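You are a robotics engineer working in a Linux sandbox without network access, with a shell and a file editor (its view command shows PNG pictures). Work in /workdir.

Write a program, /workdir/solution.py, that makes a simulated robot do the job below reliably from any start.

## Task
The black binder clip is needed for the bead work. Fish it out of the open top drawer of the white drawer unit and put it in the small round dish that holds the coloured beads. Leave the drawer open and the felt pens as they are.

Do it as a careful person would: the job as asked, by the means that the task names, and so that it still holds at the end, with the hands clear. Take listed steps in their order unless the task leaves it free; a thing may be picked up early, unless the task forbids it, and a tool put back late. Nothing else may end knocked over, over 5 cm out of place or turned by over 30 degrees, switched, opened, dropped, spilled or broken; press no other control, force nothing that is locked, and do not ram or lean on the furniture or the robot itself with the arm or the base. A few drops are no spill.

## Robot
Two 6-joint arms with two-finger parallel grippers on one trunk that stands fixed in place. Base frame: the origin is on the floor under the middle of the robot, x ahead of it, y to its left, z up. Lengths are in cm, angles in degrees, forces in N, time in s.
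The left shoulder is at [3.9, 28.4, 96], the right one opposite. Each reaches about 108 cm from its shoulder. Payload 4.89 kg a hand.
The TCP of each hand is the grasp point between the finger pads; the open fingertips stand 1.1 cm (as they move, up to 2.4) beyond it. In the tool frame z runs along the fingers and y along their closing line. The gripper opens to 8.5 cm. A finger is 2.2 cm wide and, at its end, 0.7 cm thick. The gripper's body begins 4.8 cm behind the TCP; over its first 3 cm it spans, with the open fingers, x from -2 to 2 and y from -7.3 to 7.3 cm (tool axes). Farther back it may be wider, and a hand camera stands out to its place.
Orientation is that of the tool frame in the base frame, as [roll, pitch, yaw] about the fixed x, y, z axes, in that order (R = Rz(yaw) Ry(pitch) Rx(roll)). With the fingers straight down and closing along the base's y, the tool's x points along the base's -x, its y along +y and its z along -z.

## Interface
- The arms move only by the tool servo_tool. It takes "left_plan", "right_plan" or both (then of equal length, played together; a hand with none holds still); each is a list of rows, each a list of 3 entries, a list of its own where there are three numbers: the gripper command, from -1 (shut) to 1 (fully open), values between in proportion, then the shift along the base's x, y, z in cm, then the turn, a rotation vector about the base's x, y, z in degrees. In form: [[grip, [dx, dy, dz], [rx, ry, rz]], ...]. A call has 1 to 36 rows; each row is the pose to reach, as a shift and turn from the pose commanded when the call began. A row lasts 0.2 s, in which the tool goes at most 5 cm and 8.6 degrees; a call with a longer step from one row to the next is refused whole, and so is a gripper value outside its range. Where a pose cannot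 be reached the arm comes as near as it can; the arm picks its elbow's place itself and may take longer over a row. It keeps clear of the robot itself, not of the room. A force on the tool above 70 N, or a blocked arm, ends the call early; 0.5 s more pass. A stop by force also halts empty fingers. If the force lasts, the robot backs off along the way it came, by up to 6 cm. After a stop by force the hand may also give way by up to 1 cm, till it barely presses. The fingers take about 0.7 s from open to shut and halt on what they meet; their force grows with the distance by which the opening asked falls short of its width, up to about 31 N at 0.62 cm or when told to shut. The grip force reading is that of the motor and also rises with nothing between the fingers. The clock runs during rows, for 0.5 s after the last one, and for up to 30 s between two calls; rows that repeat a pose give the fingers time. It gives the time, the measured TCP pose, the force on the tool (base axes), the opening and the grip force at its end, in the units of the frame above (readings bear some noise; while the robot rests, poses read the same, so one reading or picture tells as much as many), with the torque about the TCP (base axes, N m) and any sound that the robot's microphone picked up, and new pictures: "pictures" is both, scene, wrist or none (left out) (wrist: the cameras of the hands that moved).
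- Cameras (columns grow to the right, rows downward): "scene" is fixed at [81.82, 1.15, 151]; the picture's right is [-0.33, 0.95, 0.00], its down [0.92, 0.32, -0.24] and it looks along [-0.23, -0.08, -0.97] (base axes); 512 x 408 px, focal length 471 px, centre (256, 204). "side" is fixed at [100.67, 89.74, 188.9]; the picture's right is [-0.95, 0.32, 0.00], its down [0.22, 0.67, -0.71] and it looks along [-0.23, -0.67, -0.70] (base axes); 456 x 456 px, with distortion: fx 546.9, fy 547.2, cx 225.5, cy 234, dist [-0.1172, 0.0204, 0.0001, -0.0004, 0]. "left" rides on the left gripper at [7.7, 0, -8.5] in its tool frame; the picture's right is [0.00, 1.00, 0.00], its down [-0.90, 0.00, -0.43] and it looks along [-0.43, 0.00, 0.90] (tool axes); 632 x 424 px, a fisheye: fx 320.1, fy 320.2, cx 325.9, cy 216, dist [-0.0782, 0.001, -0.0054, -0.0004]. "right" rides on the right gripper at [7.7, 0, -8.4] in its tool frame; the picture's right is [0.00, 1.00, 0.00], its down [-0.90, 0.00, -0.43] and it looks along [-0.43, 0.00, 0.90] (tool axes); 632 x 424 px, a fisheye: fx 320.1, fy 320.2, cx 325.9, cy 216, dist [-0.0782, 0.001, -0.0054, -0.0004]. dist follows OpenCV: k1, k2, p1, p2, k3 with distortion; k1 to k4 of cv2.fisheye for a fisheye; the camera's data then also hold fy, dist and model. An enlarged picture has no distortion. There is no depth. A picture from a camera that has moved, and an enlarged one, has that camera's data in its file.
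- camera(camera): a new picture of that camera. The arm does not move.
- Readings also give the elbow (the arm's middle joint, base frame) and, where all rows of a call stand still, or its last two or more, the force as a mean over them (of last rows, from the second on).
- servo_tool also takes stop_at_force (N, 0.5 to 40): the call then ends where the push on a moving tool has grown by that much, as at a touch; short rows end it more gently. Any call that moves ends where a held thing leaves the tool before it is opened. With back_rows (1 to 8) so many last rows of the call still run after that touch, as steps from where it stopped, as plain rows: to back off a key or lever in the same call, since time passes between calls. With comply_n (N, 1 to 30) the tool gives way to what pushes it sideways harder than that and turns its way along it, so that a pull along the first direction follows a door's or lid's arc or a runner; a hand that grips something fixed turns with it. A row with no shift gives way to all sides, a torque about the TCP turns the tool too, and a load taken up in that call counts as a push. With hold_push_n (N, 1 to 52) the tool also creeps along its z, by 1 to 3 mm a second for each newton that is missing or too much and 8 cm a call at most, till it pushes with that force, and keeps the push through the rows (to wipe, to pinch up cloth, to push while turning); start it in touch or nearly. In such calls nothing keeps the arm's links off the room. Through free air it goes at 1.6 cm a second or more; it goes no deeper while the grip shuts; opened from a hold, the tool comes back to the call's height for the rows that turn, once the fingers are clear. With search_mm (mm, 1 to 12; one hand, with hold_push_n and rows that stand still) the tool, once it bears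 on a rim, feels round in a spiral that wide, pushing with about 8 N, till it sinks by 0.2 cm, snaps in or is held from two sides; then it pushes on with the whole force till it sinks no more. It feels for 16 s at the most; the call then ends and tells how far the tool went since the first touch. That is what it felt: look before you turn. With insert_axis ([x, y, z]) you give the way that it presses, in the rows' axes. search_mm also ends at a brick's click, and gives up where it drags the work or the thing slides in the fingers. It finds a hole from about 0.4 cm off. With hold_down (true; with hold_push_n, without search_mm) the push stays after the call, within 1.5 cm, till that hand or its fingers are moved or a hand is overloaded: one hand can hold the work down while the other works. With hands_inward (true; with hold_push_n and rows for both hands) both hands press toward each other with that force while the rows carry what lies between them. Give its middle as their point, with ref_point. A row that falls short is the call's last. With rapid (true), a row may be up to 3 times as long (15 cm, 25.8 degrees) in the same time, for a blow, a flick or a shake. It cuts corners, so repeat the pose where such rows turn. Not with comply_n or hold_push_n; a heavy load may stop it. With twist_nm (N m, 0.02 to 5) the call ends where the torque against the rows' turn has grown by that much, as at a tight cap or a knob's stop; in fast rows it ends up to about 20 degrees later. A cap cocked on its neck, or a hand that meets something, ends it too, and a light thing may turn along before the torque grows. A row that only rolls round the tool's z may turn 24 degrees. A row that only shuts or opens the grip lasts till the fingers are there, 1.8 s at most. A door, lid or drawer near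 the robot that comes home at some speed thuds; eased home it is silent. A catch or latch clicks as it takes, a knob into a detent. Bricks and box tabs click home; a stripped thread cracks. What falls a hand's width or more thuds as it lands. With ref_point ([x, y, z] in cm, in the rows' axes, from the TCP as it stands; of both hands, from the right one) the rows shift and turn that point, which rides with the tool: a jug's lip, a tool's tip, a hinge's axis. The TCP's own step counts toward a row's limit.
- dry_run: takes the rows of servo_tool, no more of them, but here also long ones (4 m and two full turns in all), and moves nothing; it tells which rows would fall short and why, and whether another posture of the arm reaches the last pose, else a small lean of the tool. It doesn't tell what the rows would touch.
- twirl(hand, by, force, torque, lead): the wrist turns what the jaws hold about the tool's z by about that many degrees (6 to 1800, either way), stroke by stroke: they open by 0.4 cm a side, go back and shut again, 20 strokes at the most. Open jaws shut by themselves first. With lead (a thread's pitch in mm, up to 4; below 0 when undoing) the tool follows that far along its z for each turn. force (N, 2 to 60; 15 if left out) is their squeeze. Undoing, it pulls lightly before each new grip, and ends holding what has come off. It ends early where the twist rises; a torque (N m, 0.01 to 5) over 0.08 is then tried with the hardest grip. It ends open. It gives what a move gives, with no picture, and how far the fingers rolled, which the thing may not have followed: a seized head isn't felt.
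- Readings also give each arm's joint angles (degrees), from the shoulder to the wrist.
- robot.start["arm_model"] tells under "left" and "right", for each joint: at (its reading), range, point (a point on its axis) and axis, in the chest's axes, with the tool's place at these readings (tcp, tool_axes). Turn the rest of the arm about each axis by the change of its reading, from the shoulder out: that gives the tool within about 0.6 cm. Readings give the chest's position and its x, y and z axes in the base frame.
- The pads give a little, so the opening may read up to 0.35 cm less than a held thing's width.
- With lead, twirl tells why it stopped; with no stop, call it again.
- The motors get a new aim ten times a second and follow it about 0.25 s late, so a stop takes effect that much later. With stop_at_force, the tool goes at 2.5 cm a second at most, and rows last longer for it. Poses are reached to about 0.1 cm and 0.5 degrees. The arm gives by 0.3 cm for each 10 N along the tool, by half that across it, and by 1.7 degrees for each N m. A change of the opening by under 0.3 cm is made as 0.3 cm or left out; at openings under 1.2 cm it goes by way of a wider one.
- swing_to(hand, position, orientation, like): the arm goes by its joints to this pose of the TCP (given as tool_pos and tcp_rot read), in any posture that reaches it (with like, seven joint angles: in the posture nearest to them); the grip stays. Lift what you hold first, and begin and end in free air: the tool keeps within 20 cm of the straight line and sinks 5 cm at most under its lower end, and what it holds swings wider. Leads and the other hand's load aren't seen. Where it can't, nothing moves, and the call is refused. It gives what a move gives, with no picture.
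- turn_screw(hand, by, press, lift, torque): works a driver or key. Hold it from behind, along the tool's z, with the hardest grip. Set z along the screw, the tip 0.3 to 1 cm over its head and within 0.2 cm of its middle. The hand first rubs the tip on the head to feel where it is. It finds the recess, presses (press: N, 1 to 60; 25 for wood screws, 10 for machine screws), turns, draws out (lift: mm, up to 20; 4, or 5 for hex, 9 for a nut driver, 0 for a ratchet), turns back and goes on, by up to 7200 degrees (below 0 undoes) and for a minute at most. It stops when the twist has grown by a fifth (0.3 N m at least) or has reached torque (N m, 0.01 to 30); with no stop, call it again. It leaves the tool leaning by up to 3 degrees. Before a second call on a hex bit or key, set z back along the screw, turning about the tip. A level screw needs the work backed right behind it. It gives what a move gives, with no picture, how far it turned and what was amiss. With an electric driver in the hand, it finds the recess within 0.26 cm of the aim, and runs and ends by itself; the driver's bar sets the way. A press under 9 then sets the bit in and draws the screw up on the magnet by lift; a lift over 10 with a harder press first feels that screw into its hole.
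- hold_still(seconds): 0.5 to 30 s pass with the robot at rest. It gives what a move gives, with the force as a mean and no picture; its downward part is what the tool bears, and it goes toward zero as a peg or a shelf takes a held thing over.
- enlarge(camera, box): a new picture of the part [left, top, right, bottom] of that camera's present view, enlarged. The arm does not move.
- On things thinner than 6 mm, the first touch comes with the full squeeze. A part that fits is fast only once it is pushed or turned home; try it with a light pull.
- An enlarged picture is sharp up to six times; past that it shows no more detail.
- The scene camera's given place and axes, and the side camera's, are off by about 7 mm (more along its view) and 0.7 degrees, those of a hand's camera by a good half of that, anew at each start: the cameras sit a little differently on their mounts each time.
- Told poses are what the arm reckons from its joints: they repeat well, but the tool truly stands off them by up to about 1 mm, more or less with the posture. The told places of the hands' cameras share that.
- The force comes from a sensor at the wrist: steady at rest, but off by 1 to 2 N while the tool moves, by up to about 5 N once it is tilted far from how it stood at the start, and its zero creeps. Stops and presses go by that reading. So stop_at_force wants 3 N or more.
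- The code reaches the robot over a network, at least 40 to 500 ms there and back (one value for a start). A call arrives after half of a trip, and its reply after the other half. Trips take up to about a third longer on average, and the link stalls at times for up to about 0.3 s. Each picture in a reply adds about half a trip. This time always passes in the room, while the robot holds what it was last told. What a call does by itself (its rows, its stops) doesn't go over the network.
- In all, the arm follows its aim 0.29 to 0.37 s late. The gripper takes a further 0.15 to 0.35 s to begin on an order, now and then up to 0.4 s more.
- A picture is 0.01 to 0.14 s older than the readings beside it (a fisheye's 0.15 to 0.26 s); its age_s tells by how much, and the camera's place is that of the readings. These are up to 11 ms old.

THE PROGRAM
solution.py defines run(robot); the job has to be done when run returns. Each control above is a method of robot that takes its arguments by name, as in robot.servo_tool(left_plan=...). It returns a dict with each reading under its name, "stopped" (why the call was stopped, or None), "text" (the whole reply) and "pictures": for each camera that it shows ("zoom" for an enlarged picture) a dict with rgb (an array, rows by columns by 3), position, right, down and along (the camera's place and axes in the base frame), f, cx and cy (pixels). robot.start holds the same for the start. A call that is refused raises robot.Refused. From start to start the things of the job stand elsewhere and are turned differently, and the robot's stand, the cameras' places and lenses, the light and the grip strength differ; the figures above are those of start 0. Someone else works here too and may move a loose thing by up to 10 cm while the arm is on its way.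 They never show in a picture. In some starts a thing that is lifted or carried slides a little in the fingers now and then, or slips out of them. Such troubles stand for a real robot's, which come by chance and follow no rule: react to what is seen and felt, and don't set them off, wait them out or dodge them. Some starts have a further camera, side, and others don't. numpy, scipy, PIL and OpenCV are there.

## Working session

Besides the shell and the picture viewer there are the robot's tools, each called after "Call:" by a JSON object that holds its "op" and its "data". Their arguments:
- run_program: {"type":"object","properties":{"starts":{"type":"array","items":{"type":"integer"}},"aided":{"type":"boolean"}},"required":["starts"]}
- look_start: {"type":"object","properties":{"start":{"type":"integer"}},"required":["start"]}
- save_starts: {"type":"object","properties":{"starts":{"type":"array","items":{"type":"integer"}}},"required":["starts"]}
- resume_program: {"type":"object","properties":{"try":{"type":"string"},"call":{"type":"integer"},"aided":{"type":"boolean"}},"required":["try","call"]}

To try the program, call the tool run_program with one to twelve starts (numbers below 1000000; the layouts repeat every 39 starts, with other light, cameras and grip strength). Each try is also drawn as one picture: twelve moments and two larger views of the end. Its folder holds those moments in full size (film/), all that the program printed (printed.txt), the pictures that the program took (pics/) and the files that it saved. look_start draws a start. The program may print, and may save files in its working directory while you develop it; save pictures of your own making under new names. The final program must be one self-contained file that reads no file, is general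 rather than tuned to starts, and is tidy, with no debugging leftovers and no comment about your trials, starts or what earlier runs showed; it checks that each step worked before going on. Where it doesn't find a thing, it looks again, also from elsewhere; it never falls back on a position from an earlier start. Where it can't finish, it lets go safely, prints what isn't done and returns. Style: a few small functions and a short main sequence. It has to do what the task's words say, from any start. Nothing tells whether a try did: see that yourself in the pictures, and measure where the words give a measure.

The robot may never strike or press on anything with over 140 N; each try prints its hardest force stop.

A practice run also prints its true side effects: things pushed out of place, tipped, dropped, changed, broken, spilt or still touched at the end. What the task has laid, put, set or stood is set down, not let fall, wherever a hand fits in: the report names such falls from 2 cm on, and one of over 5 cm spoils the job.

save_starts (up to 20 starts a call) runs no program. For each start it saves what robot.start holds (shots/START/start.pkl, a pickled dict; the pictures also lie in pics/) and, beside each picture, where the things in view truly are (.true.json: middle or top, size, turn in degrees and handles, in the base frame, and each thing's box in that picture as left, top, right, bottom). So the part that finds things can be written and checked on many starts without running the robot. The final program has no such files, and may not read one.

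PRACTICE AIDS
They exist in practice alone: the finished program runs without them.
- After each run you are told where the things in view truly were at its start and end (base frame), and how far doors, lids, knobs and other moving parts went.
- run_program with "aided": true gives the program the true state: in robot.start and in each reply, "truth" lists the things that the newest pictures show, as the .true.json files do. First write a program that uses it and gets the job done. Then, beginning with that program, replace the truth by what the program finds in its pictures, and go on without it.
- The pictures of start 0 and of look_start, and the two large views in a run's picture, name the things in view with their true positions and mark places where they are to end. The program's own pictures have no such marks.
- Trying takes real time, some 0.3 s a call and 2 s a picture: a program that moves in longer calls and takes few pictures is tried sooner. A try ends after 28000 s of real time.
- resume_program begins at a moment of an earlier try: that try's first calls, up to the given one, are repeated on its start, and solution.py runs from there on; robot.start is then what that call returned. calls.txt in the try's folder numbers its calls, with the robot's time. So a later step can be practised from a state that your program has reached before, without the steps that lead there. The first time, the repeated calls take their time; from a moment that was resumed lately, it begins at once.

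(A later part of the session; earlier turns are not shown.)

Call:
{"op": "run_program", "data": {"starts": [402,403,404,405,406,407,408,409,410,411,412,413]}}

```text
start 402: the program ran to its end; ended at 79 s after 54 calls; force stops 0; side effects: none; picture: runs/031_start402/film.png
truly, at the start (base frame, cm): binder clip middle [74.4, 10.7, 49.9], turned -156.0 degrees; bead dish top [87.9, -7.4, 60.4], turned -65.0 degrees; eraser middle [90.0, 44.0, 75.6], turned -60.0 degrees; sticky notes middle [101.0, 43.0, 75.5], turned -82.0 degrees; wooden bead middle [86.8, -8.5, 61.0], turned -65.0 degrees; wooden bead middle [88.5, -8.8, 61.0], turned -65.0 degrees; bead dish middle [87.9, -7.4, 61.6], turned -65.0 degrees; wooden bead middle [86.5, -6.7, 61.0], turned -65.0 degrees; wooden bead middle [89.4, -7.2, 61.0], turned -65.0 degrees; wooden bead middle [88.2, -5.9, 61.0], turned -65.0 degrees; cover of the winter sticker book middle [98.0, 14.0, 61.0], turned to -0.0 degrees (shut 0.0, open 183.0); winter sticker book middle [98.0, 14.0, 60.5], turned -86.0 degrees; planner cover middle [95.0, 58.4, 76.6], turned to -0.0 degrees (shut 0.0, open 178.0); disc-bound planner middle [95.0, 59.3, 76.0], turned -90.0 degrees; brown felt pen middle [69.8, 10.3, 49.5], turned -168.0 degrees
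truly, at the end (base frame, cm): binder clip middle [87.7, -7.4, 62.3], turned -141.0 degrees; bead dish top [87.9, -7.4, 60.4], turned -65.0 degrees; wooden bead middle [88.6, -8.8, 61.0], turned -65.0 degrees; wooden bead middle [89.4, -7.2, 61.0], turned -65.0 degrees; bead dish middle [87.9, -7.4, 61.6], turned -65.0 degrees; wooden bead middle [86.8, -8.4, 61.0], turned -65.0 degrees; wooden bead middle [88.2, -5.8, 61.0], turned -65.0 degrees; wooden bead middle [86.5, -6.5, 61.0], turned -65.0 degrees; cover of the winter sticker book middle [98.0, 14.0, 61.0], turned to -0.0 degrees (shut 0.0, open 183.0); winter sticker book middle [98.0, 14.0, 60.5], turned -86.0 degrees; brown washi tape middle [124.0, -4.0, 60.7], turned -31.0 degrees; white washi tape middle [122.0, 3.0, 60.7], turned -50.0 degrees; top drawer unit drawer middle [70.8, 5.0, 50.3], slid to 30.0 (shut 0.0, open 45.5); brown felt pen cap middle [69.9, 5.5, 49.5], turned -170.0 degrees; orange washi tape middle [124.0, 10.0, 60.7], turned -43.0 degrees; teal felt pen cap middle [66.9, 5.5, 49.5], turned -170.0 degrees
truly, parts that move: cover of the winter sticker book turns from 0 (shut) to 183 (open) degrees: -0 at the start, -0 to -0 on the way, -0 at the end; planner cover turns from 0 (shut) to 178 (open) degrees: -0 at the start, -0 to -0 on the way, -0 at the end; top drawer unit drawer slides from 0 (shut) to 455 (open) mm: 300 at the start, 300 to 300 on the way, 300 at the end

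start 403: the program ran to its end; ended at 101 s after 60 calls; force stops 0; side effects: none; picture: runs/031_start403/film.png
truly, at the start (base frame, cm): binder clip middle [54.7, -4.1, 49.9], turned -28.0 degrees; bead dish top [85.4, -11.4, 60.4], turned -114.0 degrees; eraser middle [85.0, 44.0, 75.6], turned -60.0 degrees; sticky notes middle [96.0, 43.0, 75.5], turned -82.0 degrees; cover of the winter sticker book middle [93.0, 14.0, 61.0], turned to -0.0 degrees (shut 0.0, open 183.0); winter sticker book middle [93.0, 14.0, 60.5], turned -86.0 degrees; planner cover middle [90.0, 58.4, 76.6], turned to -0.0 degrees (shut 0.0, open 178.0)
truly, at the end (base frame, cm): binder clip middle [85.5, -11.1, 62.3], turned -8.0 degrees; bead dish top [85.4, -11.4, 60.4], turned -114.0 degrees; wooden bead middle [86.6, -12.5, 61.0], turned -114.0 degrees; wooden bead middle [86.7, -10.6, 61.0], turned -114.0 degrees; bead dish middle [85.4, -11.4, 61.6], turned -114.0 degrees; wooden bead middle [84.8, -12.8, 61.0], turned -114.0 degrees; wooden bead middle [85.1, -9.9, 61.0], turned -114.0 degrees; wooden bead middle [83.9, -11.3, 61.0], turned -114.0 degrees; brown washi tape middle [119.0, -4.0, 60.7], turned -31.0 degrees; cover of the winter sticker book middle [93.0, 14.0, 61.0], turned to -0.0 degrees (shut 0.0, open 183.0); winter sticker book middle [93.0, 14.0, 60.5], turned -86.0 degrees; white washi tape middle [117.0, 3.0, 60.7], turned -50.0 degrees; orange washi tape middle [119.0, 10.0, 60.7], turned -43.0 degrees; scrap of backing paper middle [71.0, 72.0, 75.1], its own corners [[69.4, 74.5, 75.2], [68.1, 72.7, 75.2], [72.6, 69.5, 75.3], [73.9, 71.3, 75.3]], 100% lying open; purple washi tape middle [117.0, 17.0, 60.7], turned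 -87.0 degrees
truly, parts that move: cover of the winter sticker book turns from 0 (shut) to 183 (open) degrees: -0 at the start, -0 to -0 on the way, -0 at the end; planner cover turns from 0 (shut) to 178 (open) degrees: -0 at the start, -0 to -0 on the way, -0 at the end; top drawer unit drawer slides from 0 (shut) to 455 (open) mm: 300 at the start, 300 to 300 on the way, 300 at the end; middle drawer unit drawer slides from 0 (shut) to 455 (open) mm: 0 at the start, 0 to 0 on the way, 0 at the end

start 404: the program ran to its end; ended at 79 s after 53 calls; force stops 0; side effects: none; picture: runs/031_start404/film.png
truly, at the start (base frame, cm): binder clip middle [63.7, -9.2, 49.9], turned 76.0 degrees; bead dish top [87.0, -0.4, 60.4], turned 145.0 degrees; pink felt pen middle [57.8, 10.3, 49.5], turned -168.0 degrees; orange felt pen middle [60.8, 10.3, 49.5], turned -168.0 degrees; pink felt pen cap middle [57.9, 5.5, 49.5], turned -170.0 degrees; purple felt pen middle [63.8, 10.3, 49.5], turned -168.0 degrees; orange felt pen cap middle [60.9, 5.5, 49.5], turned -170.0 degrees
truly, at the end (base frame, cm): binder clip middle [86.6, -0.2, 62.3], turned 88.0 degrees; bead dish top [87.0, -0.4, 60.4], turned 145.0 degrees; wooden bead middle [87.5, -1.9, 61.0], turned 145.0 degrees; wooden bead middle [88.2, -0.1, 61.0], turned 144.0 degrees; bead dish middle [87.0, -0.4, 61.6], turned 145.0 degrees; wooden bead middle [87.3, 1.2, 61.0], turned 144.0 degrees; wooden bead middle [85.8, -1.4, 61.0], turned 145.0 degrees; wooden bead middle [85.7, 0.5, 61.0], turned 145.0 degrees; cover of the winter sticker book middle [98.0, 14.0, 61.0], turned to -0.0 degrees (shut 0.0, open 183.0); winter sticker book middle [98.0, 14.0, 60.5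], turned -86.0 degrees; white washi tape middle [122.0, 3.0, 60.7], turned -50.0 degrees; brown washi tape middle [124.0, -4.0, 60.7], turned -31.0 degrees; orange washi tape middle [124.0, 10.0, 60.7], turned -43.0 degrees; top drawer unit drawer middle [70.8, 5.0, 50.3], slid to 30.0 (shut 0.0, open 45.5); purple washi tape middle [122.0, 17.0, 60.7], turned -87.0 degrees; brown felt pen cap middle [69.9, 5.5, 49.5], turned -170.0 degrees
truly, parts that move: top drawer unit drawer slides from 0 (shut) to 455 (open) mm: 300 at the start, 300 to 300 on the way, 300 at the end; cover of the winter sticker book turns from 0 (shut) to 183 (open) degrees: -0 at the start, -0 to -0 on the way, -0 at the end

start 405: the program ran to its end; ended at 105 s after 73 calls; force stops 0; side effects: none; picture: runs/031_start405/film.png
truly, at the start (base frame, cm): binder clip middle [69.3, -8.8, 49.9], turned 99.0 degrees; bead dish top [87.5, -15.7, 60.4], turned 3.0 degrees; purple felt pen middle [63.8, 5.3, 49.5], turned -168.0 degrees; teal felt pen middle [66.8, 5.3, 49.5], turned -168.0 degrees; orange felt pen middle [60.8, 5.3, 49.5], turned -168.0 degrees; brown felt pen middle [69.8, 5.3, 49.5], turned -168.0 degrees; pink felt pen middle [57.8, 5.3, 49.5], turned -168.0 degrees; top drawer unit drawer middle [70.8, 0.0, 50.3], slid to 30.0 (shut 0.0, open 45.5); purple felt pen cap middle [63.9, 0.5, 49.5], turned -170.0 degrees; teal felt pen cap middle [66.9, 0.5, 49.5], turned -170.0 degrees; orange felt pen cap middle [60.9, 0.5, 49.5], turned -170.0 degrees; brown felt pen cap middle [69.9, 0.5, 49.5], turned -170.0 degrees; pink felt pen cap middle [57.9, 0.5, 49.5], turned -170.0 degrees; wooden bead middle [86.3, -16.7, 61.0], turned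 3.0 degrees; wooden bead middle [88.1, -17.1, 61.0], turned 3.0 degrees; cover of the winter sticker book middle [98.0, 9.0, 61.0], turned to -0.0 degrees (shut 0.0, open 183.0)
truly, at the end (base frame, cm): binder clip middle [87.6, -15.9, 62.3], turned 99.0 degrees; bead dish top [87.5, -15.7, 60.4], turned 3.0 degrees; wooden bead middle [88.1, -17.1, 61.0], turned 3.0 degrees; wooden bead middle [89.0, -15.6, 61.0], turned 3.0 degrees; bead dish middle [87.5, -15.7, 61.6], turned 3.0 degrees; wooden bead middle [86.3, -16.7, 61.0], turned 3.0 degrees; wooden bead middle [87.9, -14.2, 61.0], turned 3.0 degrees; wooden bead middle [86.2, -14.9, 61.0], turned 3.0 degrees; cover of the winter sticker book middle [98.0, 9.0, 61.0], turned to -0.0 degrees (shut 0.0, open 183.0); winter sticker book middle [98.0, 9.0, 60.5], turned -86.0 degrees; brown washi tape middle [124.0, -9.0, 60.7], turned -31.0 degrees; white washi tape middle [122.0, -2.0, 60.7], turned -50.0 degrees; top drawer unit drawer middle [70.8, 0.0, 50.3], slid to 30.0 (shut 0.0, open 45.5); brown felt pen cap middle [69.9, 0.5, 49.5], turned -170.0 degrees; scrap of backing paper middle [76.0, 67.0, 75.1], its own corners [[74.4, 69.5, 75.2], [73.1, 67.7, 75.2], [77.6, 64.5, 75.3], [78.9, 66.3, 75.3]], 100% lying open; teal felt pen cap middle [66.9, 0.5, 49.5], turned -170.0 degrees
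truly, parts that move: top drawer unit drawer slides from 0 (shut) to 455 (open) mm: 300 at the start, 300 to 300 on the way, 300 at the end; cover of the winter sticker book turns from 0 (shut) to 183 (open) degrees: -0 at the start, -0 to -0 on the way, -0 at the end
Setback: the clip is no longer where it was seen.

start 406: the program ran to its end; ended at 80 s after 53 calls; force stops 0; side effects: none; picture: runs/031_start406/film.png
truly, at the start (base frame, cm): binder clip middle [68.1, -8.5, 49.9], turned -85.0 degrees; bead dish top [90.1, -9.3, 60.4], turned 169.0 degrees; eraser middle [90.0, 44.0, 75.6], turned -60.0 degrees; sticky notes middle [101.0, 43.0, 75.5], turned -82.0 degrees; cover of the winter sticker book middle [98.0, 14.0, 61.0], turned to -0.0 degrees (shut 0.0, open 183.0); winter sticker book middle [98.0, 14.0, 60.5], turned -86.0 degrees; planner cover middle [95.0, 58.4, 76.6], turned to -0.0 degrees (shut 0.0, open 178.0); disc-bound planner middle [95.0, 59.3, 76.0], turned -90.0 degrees; brown felt pen middle [69.8, 10.3, 49.5], turned -168.0 degrees; teal felt pen middle [66.8, 10.3, 49.5], turned -168.0 degrees
truly, at the end (base frame, cm): binder clip middle [90.3, -9.9, 62.3], turned -89.0 degrees; bead dish top [90.1, -9.3, 60.4], turned 169.0 degrees; wooden bead middle [91.2, -10.5, 61.0], turned 169.0 degrees; wooden bead middle [91.5, -8.7, 61.0], turned 169.0 degrees; bead dish middle [90.1, -9.3, 61.6], turned 169.0 degrees; wooden bead middle [89.3, -10.7, 61.0], turned 169.0 degrees; wooden bead middle [89.9, -7.8, 61.0], turned 169.0 degrees; wooden bead middle [88.6, -9.0, 61.0], turned 169.0 degrees; cover of the winter sticker book middle [98.0, 14.0, 61.0], turned to -0.0 degrees (shut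 0.0, open 183.0); winter sticker book middle [98.0, 14.0, 60.5], turned -86.0 degrees; brown washi tape middle [124.0, -4.0, 60.7], turned -31.0 degrees; white washi tape middle [122.0, 3.0, 60.7], turned -50.0 degrees; orange washi tape middle [124.0, 10.0, 60.7], turned -43.0 degrees; scrap of backing paper middle [76.0, 72.0, 75.1], its own corners [[74.4, 74.5, 75.2], [73.1, 72.7, 75.2], [77.6, 69.5, 75.3], [78.9, 71.3, 75.3]], 100% lying open; top drawer unit drawer middle [70.8, 5.0, 50.3], slid to 30.0 (shut 0.0, open 45.5); purple washi tape middle [122.0, 17.0, 60.7], turned -87.0 degrees
truly, parts that move: cover of the winter sticker book turns from 0 (shut) to 183 (open) degrees: -0 at the start, -0 to -0 on the way, -0 at the end; planner cover turns from 0 (shut) to 178 (open) degrees: -0 at the start, -0 to -0 on the way, -0 at the end; top drawer unit drawer slides from 0 (shut) to 455 (open) mm: 300 at the start, 300 to 300 on the way, 300 at the end; middle drawer unit drawer slides from 0 (shut) to 455 (open) mm: 0 at the start, 0 to 0 on the way, 0 at the end

start 407: the program ran to its end; ended at 76 s after 60 calls; force stops 0; side effects: none; picture: runs/031_start407/film.png
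truly, at the start (base frame, cm): binder clip middle [59.7, -1.9, 49.9], turned -73.0 degrees; bead dish top [89.9, -5.1, 60.4], turned -116.0 degrees; eraser middle [90.0, 44.0, 75.6], turned -60.0 degrees; sticky notes middle [101.0, 43.0, 75.5], turned -82.0 degrees; planner cover middle [95.0, 58.4, 76.6], turned to -0.0 degrees (shut 0.0, open 178.0); disc-bound planner middle [95.0, 59.3, 76.0], turned -90.0 degrees; cover of the winter sticker book middle [98.0, 14.0, 61.0], turned to -0.0 degrees (shut 0.0, open 183.0)
truly, at the end (base frame, cm): binder clip middle [89.9, -4.9, 62.3], turned -175.0 degrees; bead dish top [89.9, -5.1, 60.4], turned -116.0 degrees; wooden bead middle [91.0, -6.4, 61.0], turned -115.0 degrees; bead dish middle [89.9, -5.1, 61.6], turned -116.0 degrees; wooden bead middle [89.2, -6.5, 61.0], turned -116.0 degrees; wooden bead middle [91.4, -5.0, 61.0], turned -120.0 degrees; wooden bead middle [89.9, -5.1, 61.0], turned -122.0 degrees; wooden bead middle [88.2, -5.2, 61.0], turned -114.0 degrees; cover of the winter sticker book middle [98.0, 14.0, 61.0], turned to -0.0 degrees (shut 0.0, open 183.0); winter sticker book middle [98.0, 14.0, 60.5], turned -86.0 degrees; brown washi tape middle [124.0, -4.0, 60.7], turned -31.0 degrees; white washi tape middle [122.0, 3.0, 60.7], turned -50.0 degrees; top drawer unit drawer middle [70.8, 5.0, 50.3], slid to 30.0 (shut 0.0, open 45.5); brown felt pen cap middle [69.9, 5.5, 49.5], turned -170.0 degrees; orange washi tape middle [124.0, 10.0, 60.7], turned -43.0 degrees; scrap of backing paper middle [76.0, 72.0, 75.1], its own corners [[74.4, 74.5, 75.2], [73.1, 72.7, 75.2], [77.6, 69.5, 75.3], [78.9, 71.3, 75.3]], 100% lying open
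truly, parts that move: planner cover turns from 0 (shut) to 178 (open) degrees: -0 at the start, -0 to -0 on the way, -0 at the end; cover of the winter sticker book turns from 0 (shut) to 183 (open) degrees: -0 at the start, -0 to -0 on the way, -0 at the end; top drawer unit drawer slides from 0 (shut) to 455 (open) mm: 300 at the start, 300 to 300 on the way, 300 at the end

start 408: the program ran to its end; ended at 106 s after 61 calls; force stops 0; side effects: none; picture: runs/031_start408/film.png
truly, at the start (base frame, cm): binder clip middle [66.6, -2.3, 49.9], turned -63.0 degrees; bead dish top [94.4, 0.1, 60.4], turned 91.0 degrees; eraser middle [95.0, 44.0, 75.6], turned -60.0 degrees; teal felt pen middle [71.8, 10.3, 49.5], turned -168.0 degrees; purple felt pen middle [68.8, 10.3, 49.5], turned -168.0 degrees; brown felt pen middle [74.8, 10.3, 49.5], turned -168.0 degrees; orange felt pen middle [65.8, 10.3, 49.5], turned -168.0 degrees; pink felt pen middle [62.8, 10.3, 49.5], turned -168.0 degrees; sticky notes middle [106.0, 43.0, 75.5], turned -82.0 degrees; wooden bead middle [92.9, 0.5, 61.0], turned 91.0 degrees; wooden bead middle [94.4, 1.6, 61.0], turned 91.0 degrees; top drawer unit drawer middle [75.8, 5.0, 50.3], slid to 30.0 (shut 0.0, open 45.5); bead dish middle [94.4, 0.1, 61.6], turned 91.0 degrees; teal felt pen cap middle [71.9, 5.5, 49.5], turned -170.0 degrees; purple felt pen cap middle [68.9, 5.5, 49.5], turned -170.0 degrees; cover of the winter sticker book middle [103.0, 14.0, 61.0], turned to -0.0 degrees (shut 0.0, open 183.0)
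truly, at the end (base frame, cm): binder clip middle [94.0, 0.3, 62.3], turned 143.0 degrees; bead dish top [94.4, 0.1, 60.4], turned 91.0 degrees; wooden bead middle [95.3, -1.2, 61.0], turned 91.0 degrees; wooden bead middle [93.5, -1.2, 61.0], turned 91.0 degrees; bead dish middle [94.4, 0.1, 61.6], turned 91.0 degrees; wooden bead middle [95.9, 0.6, 61.0], turned 91.0 degrees; wooden bead middle [92.9, 0.5, 61.0], turned 91.0 degrees; wooden bead middle [94.4, 1.7, 61.0], turned 91.0 degrees; cover of the winter sticker book middle [103.0, 14.0, 61.0], turned to -0.0 degrees (shut 0.0, open 183.0); winter sticker book middle [103.0, 14.0, 60.5], turned -86.0 degrees; white washi tape middle [127.0, 3.0, 60.7], turned -50.0 degrees; top drawer unit drawer middle [75.8, 5.0, 50.3], slid to 30.0 (shut 0.0, open 45.5); brown washi tape middle [129.0, -4.0, 60.7], turned -31.0 degrees; brown felt pen cap middle [74.9, 5.5, 49.5], turned -170.0 degrees; teal felt pen cap middle [71.9, 5.5, 49.5], turned -170.0 degrees; orange washi tape middle [129.0, 10.0, 60.7], turned -43.0 degrees
truly, parts that move: top drawer unit drawer slides from 0 (shut) to 455 (open) mm: 300 at the start, 300 to 300 on the way, 300 at the end; cover of the winter sticker book turns from 0 (shut) to 183 (open) degrees: -0 at the start, -0 to -0 on the way, -0 at the end

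start 409: the program ran to its end; ended at 87 s after 55 calls; force stops 0; side effects: none; picture: runs/031_start409/film.png
truly, at the start (base frame, cm): binder clip middle [77.3, -0.6, 49.9], turned 100.0 degrees; bead dish top [91.4, -7.2, 60.4], turned 121.0 degrees; eraser middle [95.0, 44.0, 75.6], turned -60.0 degrees; pink felt pen middle [62.8, 10.3, 49.5], turned -168.0 degrees; orange felt pen middle [65.8, 10.3, 49.5], turned -168.0 degrees; purple felt pen middle [68.8, 10.3, 49.5], turned -168.0 degrees; teal felt pen middle [71.8, 10.3, 49.5], turned -168.0 degrees; brown felt pen middle [74.8, 10.3, 49.5], turned -168.0 degrees; wooden bead middle [89.9, -7.6, 61.0], turned 121.0 degrees
truly, at the end (base frame, cm): binder clip middle [91.4, -7.3, 62.3], turned 70.0 degrees; bead dish top [91.4, -7.2, 60.4], turned 121.0 degrees; wooden bead middle [92.8, -7.9, 61.0], turned 121.0 degrees; wooden bead middle [91.3, -8.8, 61.0], turned 120.0 degrees; bead dish middle [91.4, -7.2, 61.6], turned 121.0 degrees; wooden bead middle [90.3, -7.7, 61.0], turned 118.0 degrees; wooden bead middle [92.4, -6.0, 61.0], turned 121.0 degrees; wooden bead middle [90.6, -5.9, 61.0], turned 121.0 degrees; cover of the winter sticker book middle [103.0, 14.0, 61.0], turned to -0.0 degrees (shut 0.0, open 183.0); winter sticker book middle [103.0, 14.0, 60.5], turned -86.0 degrees; top drawer unit drawer middle [75.8, 5.0, 50.3], slid to 30.0 (shut 0.0, open 45.5); brown felt pen cap middle [74.9, 5.5, 49.5], turned -170.0 degrees; brown washi tape middle [129.0, -4.0, 60.7], turned -31.0 degrees; white washi tape middle [127.0, 3.0, 60.7], turned -50.0 degrees; teal felt pen cap middle [71.9, 5.5, 49.5], turned -170.0 degrees; scrap of backing paper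 middle [81.0, 72.0, 75.1], its own corners [[79.4, 74.5, 75.2], [78.1, 72.7, 75.2], [82.6, 69.5, 75.3], [83.9, 71.3, 75.3]], 100% lying open
truly, parts that move: top drawer unit drawer slides from 0 (shut) to 455 (open) mm: 300 at the start, 300 to 300 on the way, 300 at the end; cover of the winter sticker book turns from 0 (shut) to 183 (open) degrees: -0 at the start, -0 to -0 on the way, -0 at the end

start 410: the program ran to its end; ended at 71 s after 53 calls; force stops 0; side effects: none; picture: runs/031_start410/film.png
truly, at the start (base frame, cm): binder clip middle [68.0, -6.0, 49.9], turned 103.0 degrees; bead dish top [81.6, -2.5, 60.4], turned 120.0 degrees; eraser middle [85.0, 44.0, 75.6], turned -60.0 degrees; sticky notes middle [96.0, 43.0, 75.5], turned -82.0 degrees
truly, at the end (base frame, cm): binder clip middle [81.6, -2.6, 62.3], turned 88.0 degrees; bead dish top [81.6, -2.5, 60.4], turned 120.0 degrees; wooden bead middle [83.0, -3.1, 61.0], turned 120.0 degrees; wooden bead middle [82.7, -1.3, 61.0], turned 120.0 degrees; bead dish middle [81.6, -2.5, 61.6], turned 120.0 degrees; wooden bead middle [81.4, -4.1, 61.0], turned 120.0 degrees; wooden bead middle [80.8, -1.2, 61.0], turned 120.0 degrees; wooden bead middle [80.1, -2.8, 61.0], turned 120.0 degrees; cover of the winter sticker book middle [93.0, 14.0, 61.0], turned to -0.0 degrees (shut 0.0, open 183.0); winter sticker book middle [93.0, 14.0, 60.5], turned -86.0 degrees; white washi tape middle [117.0, 3.0, 60.7], turned -50.0 degrees; brown washi tape middle [119.0, -4.0, 60.7], turned -31.0 degrees; orange washi tape middle [119.0, 10.0, 60.7], turned -43.0 degrees; purple washi tape middle [117.0, 17.0, 60.7], turned -87.0 degrees; top drawer unit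 drawer middle [65.8, 5.0, 50.3], slid to 30.0 (shut 0.0, open 45.5); brown felt pen cap middle [64.9, 5.5, 49.5], turned -170.0 degrees
truly, parts that move: top drawer unit drawer slides from 0 (shut) to 455 (open) mm: 300 at the start, 300 to 300 on the way, 300 at the end; cover of the winter sticker book turns from 0 (shut) to 183 (open) degrees: -0 at the start, -0 to -0 on the way, -0 at the end

start 411: the program ran to its end; ended at 89 s after 54 calls; force stops 0; side effects: none; picture: runs/031_start411/film.png
truly, at the start (base frame, cm): binder clip middle [80.5, 11.6, 49.9], turned 63.0 degrees; bead dish top [90.8, -9.4, 60.4], turned -161.0 degrees; eraser middle [95.0, 44.0, 75.6], turned -60.0 degrees; wooden bead middle [89.3, -9.9, 61.0], turned -161.0 degrees; wooden bead middle [90.8, -11.0, 61.0], turned -161.0 degrees; bead dish middle [90.8, -9.4, 61.6], turned -161.0 degrees; wooden bead middle [89.9, -8.2, 61.0], turned -161.0 degrees; wooden bead middle [92.3, -9.9, 61.0], turned -161.0 degrees; wooden bead middle [91.7, -8.1, 61.0], turned -161.0 degrees; scrap of backing paper middle [81.0, 72.0, 75.1], its own corners [[79.4, 74.5, 75.2], [78.1, 72.7, 75.2], [82.6, 69.5, 75.3], [83.9, 71.3, 75.3]], 100% lying open; planner cover middle [100.0, 58.4, 76.6], turned to -0.0 degrees (shut 0.0, open 178.0); sticky notes middle [106.0, 43.0, 75.5], turned -82.0 degrees; disc-bound planner middle [100.0, 59.3, 76.0], turned -90.0 degrees; scrap of backing paper middle [78.5, 76.5, 75.1], its own corners [[76.5, 78.1, 75.2], [77.4, 74.2, 75.2], [80.5, 74.9, 75.1], [79.7, 78.8, 75.1]], 100% lying open
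truly, at the end (base frame, cm): binder clip middle [90.9, -9.4, 62.3], turned 97.0 degrees; bead dish top [90.8, -9.4, 60.4], turned -161.0 degrees; wooden bead middle [92.3, -9.9, 61.0], turned -160.0 degrees; wooden bead middle [90.8, -11.0, 61.0], turned -161.0 degrees; bead dish middle [90.8, -9.4, 61.6], turned -161.0 degrees; wooden bead middle [91.7, -8.1, 61.0], turned -161.0 degrees; wooden bead middle [89.3, -9.9, 61.0], turned -161.0 degrees; wooden bead middle [89.9, -8.2, 61.0], turned -161.0 degrees; cover of the winter sticker book middle [103.0, 14.0, 61.0], turned to -0.0 degrees (shut 0.0, open 183.0); winter sticker book middle [103.0, 14.0, 60.5], turned -86.0 degrees; brown washi tape middle [129.0, -4.0, 60.7], turned -31.0 degrees; white washi tape middle [127.0, 3.0, 60.7], turned -50.0 degrees; top drawer unit drawer middle [75.8, 5.0, 50.3], slid to 30.0 (shut 0.0, open 45.5); brown felt pen cap middle [74.9, 5.5, 49.5], turned -170.0 degrees; scrap of backing paper middle [81.0, 72.0, 75.1], its own corners [[79.4, 74.5, 75.2], [78.1, 72.7, 75.2], [82.6, 69.5, 75.3], [83.9, 71.3, 75.3]], 100% lying open; orange washi tape middle [129.0, 10.0, 60.7], turned -43.0 degrees
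truly, parts that move: planner cover turns from 0 (shut) to 178 (open) degrees: -0 at the start, -0 to -0 on the way, -0 at the end; top drawer unit drawer slides from 0 (shut) to 455 (open) mm: 300 at the start, 300 to 300 on the way, 300 at the end; cover of the winter sticker book turns from 0 (shut) to 183 (open) degrees: -0 at the start, -0 to -0 on the way, -0 at the end

start 412: the program ran to its end; ended at 96 s after 72 calls; force stops 0; side effects: none; picture: runs/031_start412/film.png
truly, at the start (base frame, cm): binder clip middle [70.1, -13.1, 49.9], turned 36.0 degrees; bead dish top [85.8, -6.4, 60.4], turned -36.0 degrees; eraser middle [90.0, 39.0, 75.6], turned -60.0 degrees; wooden bead middle [85.3, -4.9, 61.0], turned -36.0 degrees; wooden bead middle [84.2, -6.4, 61.0], turned -36.0 degrees; bead dish middle [85.8, -6.4, 61.6], turned -36.0 degrees; wooden bead middle [87.1, -5.5, 61.0], turned -36.0 degrees; cover of the winter sticker book middle [98.0, 9.0, 61.0], turned to -0.0 degrees (shut 0.0, open 183.0); sticky notes middle [101.0, 38.0, 75.5], turned -82.0 degrees; winter sticker book middle [98.0, 9.0, 60.5], turned -86.0 degrees; wooden bead middle [85.3, -7.9, 61.0], turned -36.0 degrees; wooden bead middle [87.0, -7.3, 61.0], turned -36.0 degrees; brown felt pen middle [69.8, 5.3, 49.5], turned -168.0 degrees; teal felt pen middle [66.8, 5.3, 49.5], turned -168.0 degrees; purple felt pen middle [63.8, 5.3, 49.5], turned -168.0 degrees; top drawer unit drawer middle [70.8, 0.0, 50.3], slid to 30.0 (shut 0.0, open 45.5)
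truly, at the end (base frame, cm): binder clip middle [85.5, -6.1, 62.3], turned 44.0 degrees; bead dish top [85.8, -6.4, 60.4], turned -36.0 degrees; wooden bead middle [87.1, -7.4, 61.0], turned -36.0 degrees; bead dish middle [85.8, -6.4, 61.6], turned -36.0 degrees; wooden bead middle [85.3, -7.9, 61.0], turned -36.0 degrees; wooden bead middle [87.1, -5.5, 61.0], turned -36.0 degrees; wooden bead middle [84.2, -6.4, 61.0], turned -36.0 degrees; wooden bead middle [85.3, -4.9, 61.0], turned -36.0 degrees; cover of the winter sticker book middle [98.0, 9.0, 61.0], turned to -0.0 degrees (shut 0.0, open 183.0); winter sticker book middle [98.0, 9.0, 60.5], turned -86.0 degrees; eraser middle [88.8, 8.1, 49.6], turned -83.0 degrees; top drawer unit drawer middle [70.8, 0.0, 50.3], slid to 30.0 (shut 0.0, open 45.5); white washi tape middle [122.0, -2.0, 60.7], turned -50.0 degrees; brown washi tape middle [124.0, -9.0, 60.7], turned -31.0 degrees; brown felt pen cap middle [69.9, 0.5, 49.5], turned -170.0 degrees; teal felt pen cap middle [66.9, 0.5, 49.5], turned -170.0 degrees
truly, parts that move: cover of the winter sticker book turns from 0 (shut) to 183 (open) degrees: -0 at the start, -0 to -0 on the way, -0 at the end; top drawer unit drawer slides from 0 (shut) to 455 (open) mm: 300 at the start, 300 to 300 on the way, 300 at the end
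Setback: the fingers did not get hold of the clip.

start 413: the program ran to its end; ended at 82 s after 56 calls; force stops 0; side effects: none; picture: runs/031_start413/film.png
truly, at the start (base frame, cm): binder clip middle [71.1, 8.7, 49.9], turned 48.0 degrees; bead dish top [80.4, -15.1, 60.4], turned 24.0 degrees; eraser middle [85.0, 39.0, 75.6], turned -60.0 degrees; wooden bead middle [79.6, -16.5, 61.0], turned 24.0 degrees; wooden bead middle [78.9, -14.8, 61.0], turned 24.0 degrees; bead dish middle [80.4, -15.1, 61.6], turned 24.0 degrees; wooden bead middle [81.4, -16.3, 61.0], turned 24.0 degrees; wooden bead middle [80.2, -13.6, 61.0], turned 24.0 degrees; sticky notes middle [96.0, 38.0, 75.5], turned -82.0 degrees; wooden bead middle [81.8, -14.5, 61.0], turned 24.0 degrees; planner cover middle [90.0, 53.4, 76.6], turned to -0.0 degrees (shut 0.0, open 178.0); disc-bound planner middle [90.0, 54.3, 76.0], turned -90.0 degrees; scrap of backing paper middle [71.0, 67.0, 75.1], its own corners [[69.4, 69.5, 75.2], [68.1, 67.7, 75.2], [72.6, 64.5, 75.3], [73.9, 66.3, 75.3]], 100% lying open; scrap of backing paper middle [68.5, 71.5, 75.1], its own corners [[66.5, 73.1, 75.2], [67.4, 69.2, 75.2], [70.5, 69.9, 75.1], [69.7, 73.8, 75.1]], 100% lying open; cover of the winter sticker book middle [93.0, 9.0, 61.0], turned to -0.0 degrees (shut 0.0, open 183.0); red pen cap middle [106.9, 45.5, 75.9], turned -170.0 degrees
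truly, at the end (base frame, cm): binder clip middle [80.4, -14.9, 62.3], turned 60.0 degrees; bead dish top [80.4, -15.1, 60.4], turned 24.0 degrees; wooden bead middle [81.4, -16.3, 61.0], turned 24.0 degrees; wooden bead middle [81.8, -14.5, 61.0], turned 24.0 degrees; bead dish middle [80.4, -15.1, 61.6], turned 24.0 degrees; wooden bead middle [79.6, -16.5, 61.0], turned 24.0 degrees; wooden bead middle [80.2, -13.6, 61.0], turned 24.0 degrees; wooden bead middle [78.9, -14.8, 61.0], turned 24.0 degrees; cover of the winter sticker book middle [93.0, 9.0, 61.0], turned to -0.0 degrees (shut 0.0, open 183.0); winter sticker book middle [93.0, 9.0, 60.5], turned -86.0 degrees; brown washi tape middle [119.0, -9.0, 60.7], turned -31.0 degrees; white washi tape middle [117.0, -2.0, 60.7], turned -50.0 degrees; top drawer unit drawer middle [65.8, 0.0, 50.3], slid to 30.0 (shut 0.0, open 45.5); scrap of backing paper middle [71.0, 67.0, 75.1], its own corners [[69.4, 69.5, 75.2], [68.1, 67.7, 75.2], [72.6, 64.5, 75.3], [73.9, 66.3, 75.3]], 100% lying open; orange washi tape middle [119.0, 5.0, 60.7], turned -43.0 degrees; brown felt pen cap middle [64.9, 0.5, 49.5], turned -170.0 degrees
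truly, parts that move: planner cover turns from 0 (shut) to 178 (open) degrees: -0 at the start, -0 to -0 on the way, -0 at the end; cover of the winter sticker book turns from 0 (shut) to 183 (open) degrees: -0 at the start, -0 to -0 on the way, -0 at the end; top drawer unit drawer slides from 0 (shut) to 455 (open) mm: 300 at the start, 300 to 300 on the way, 300 at the end
```

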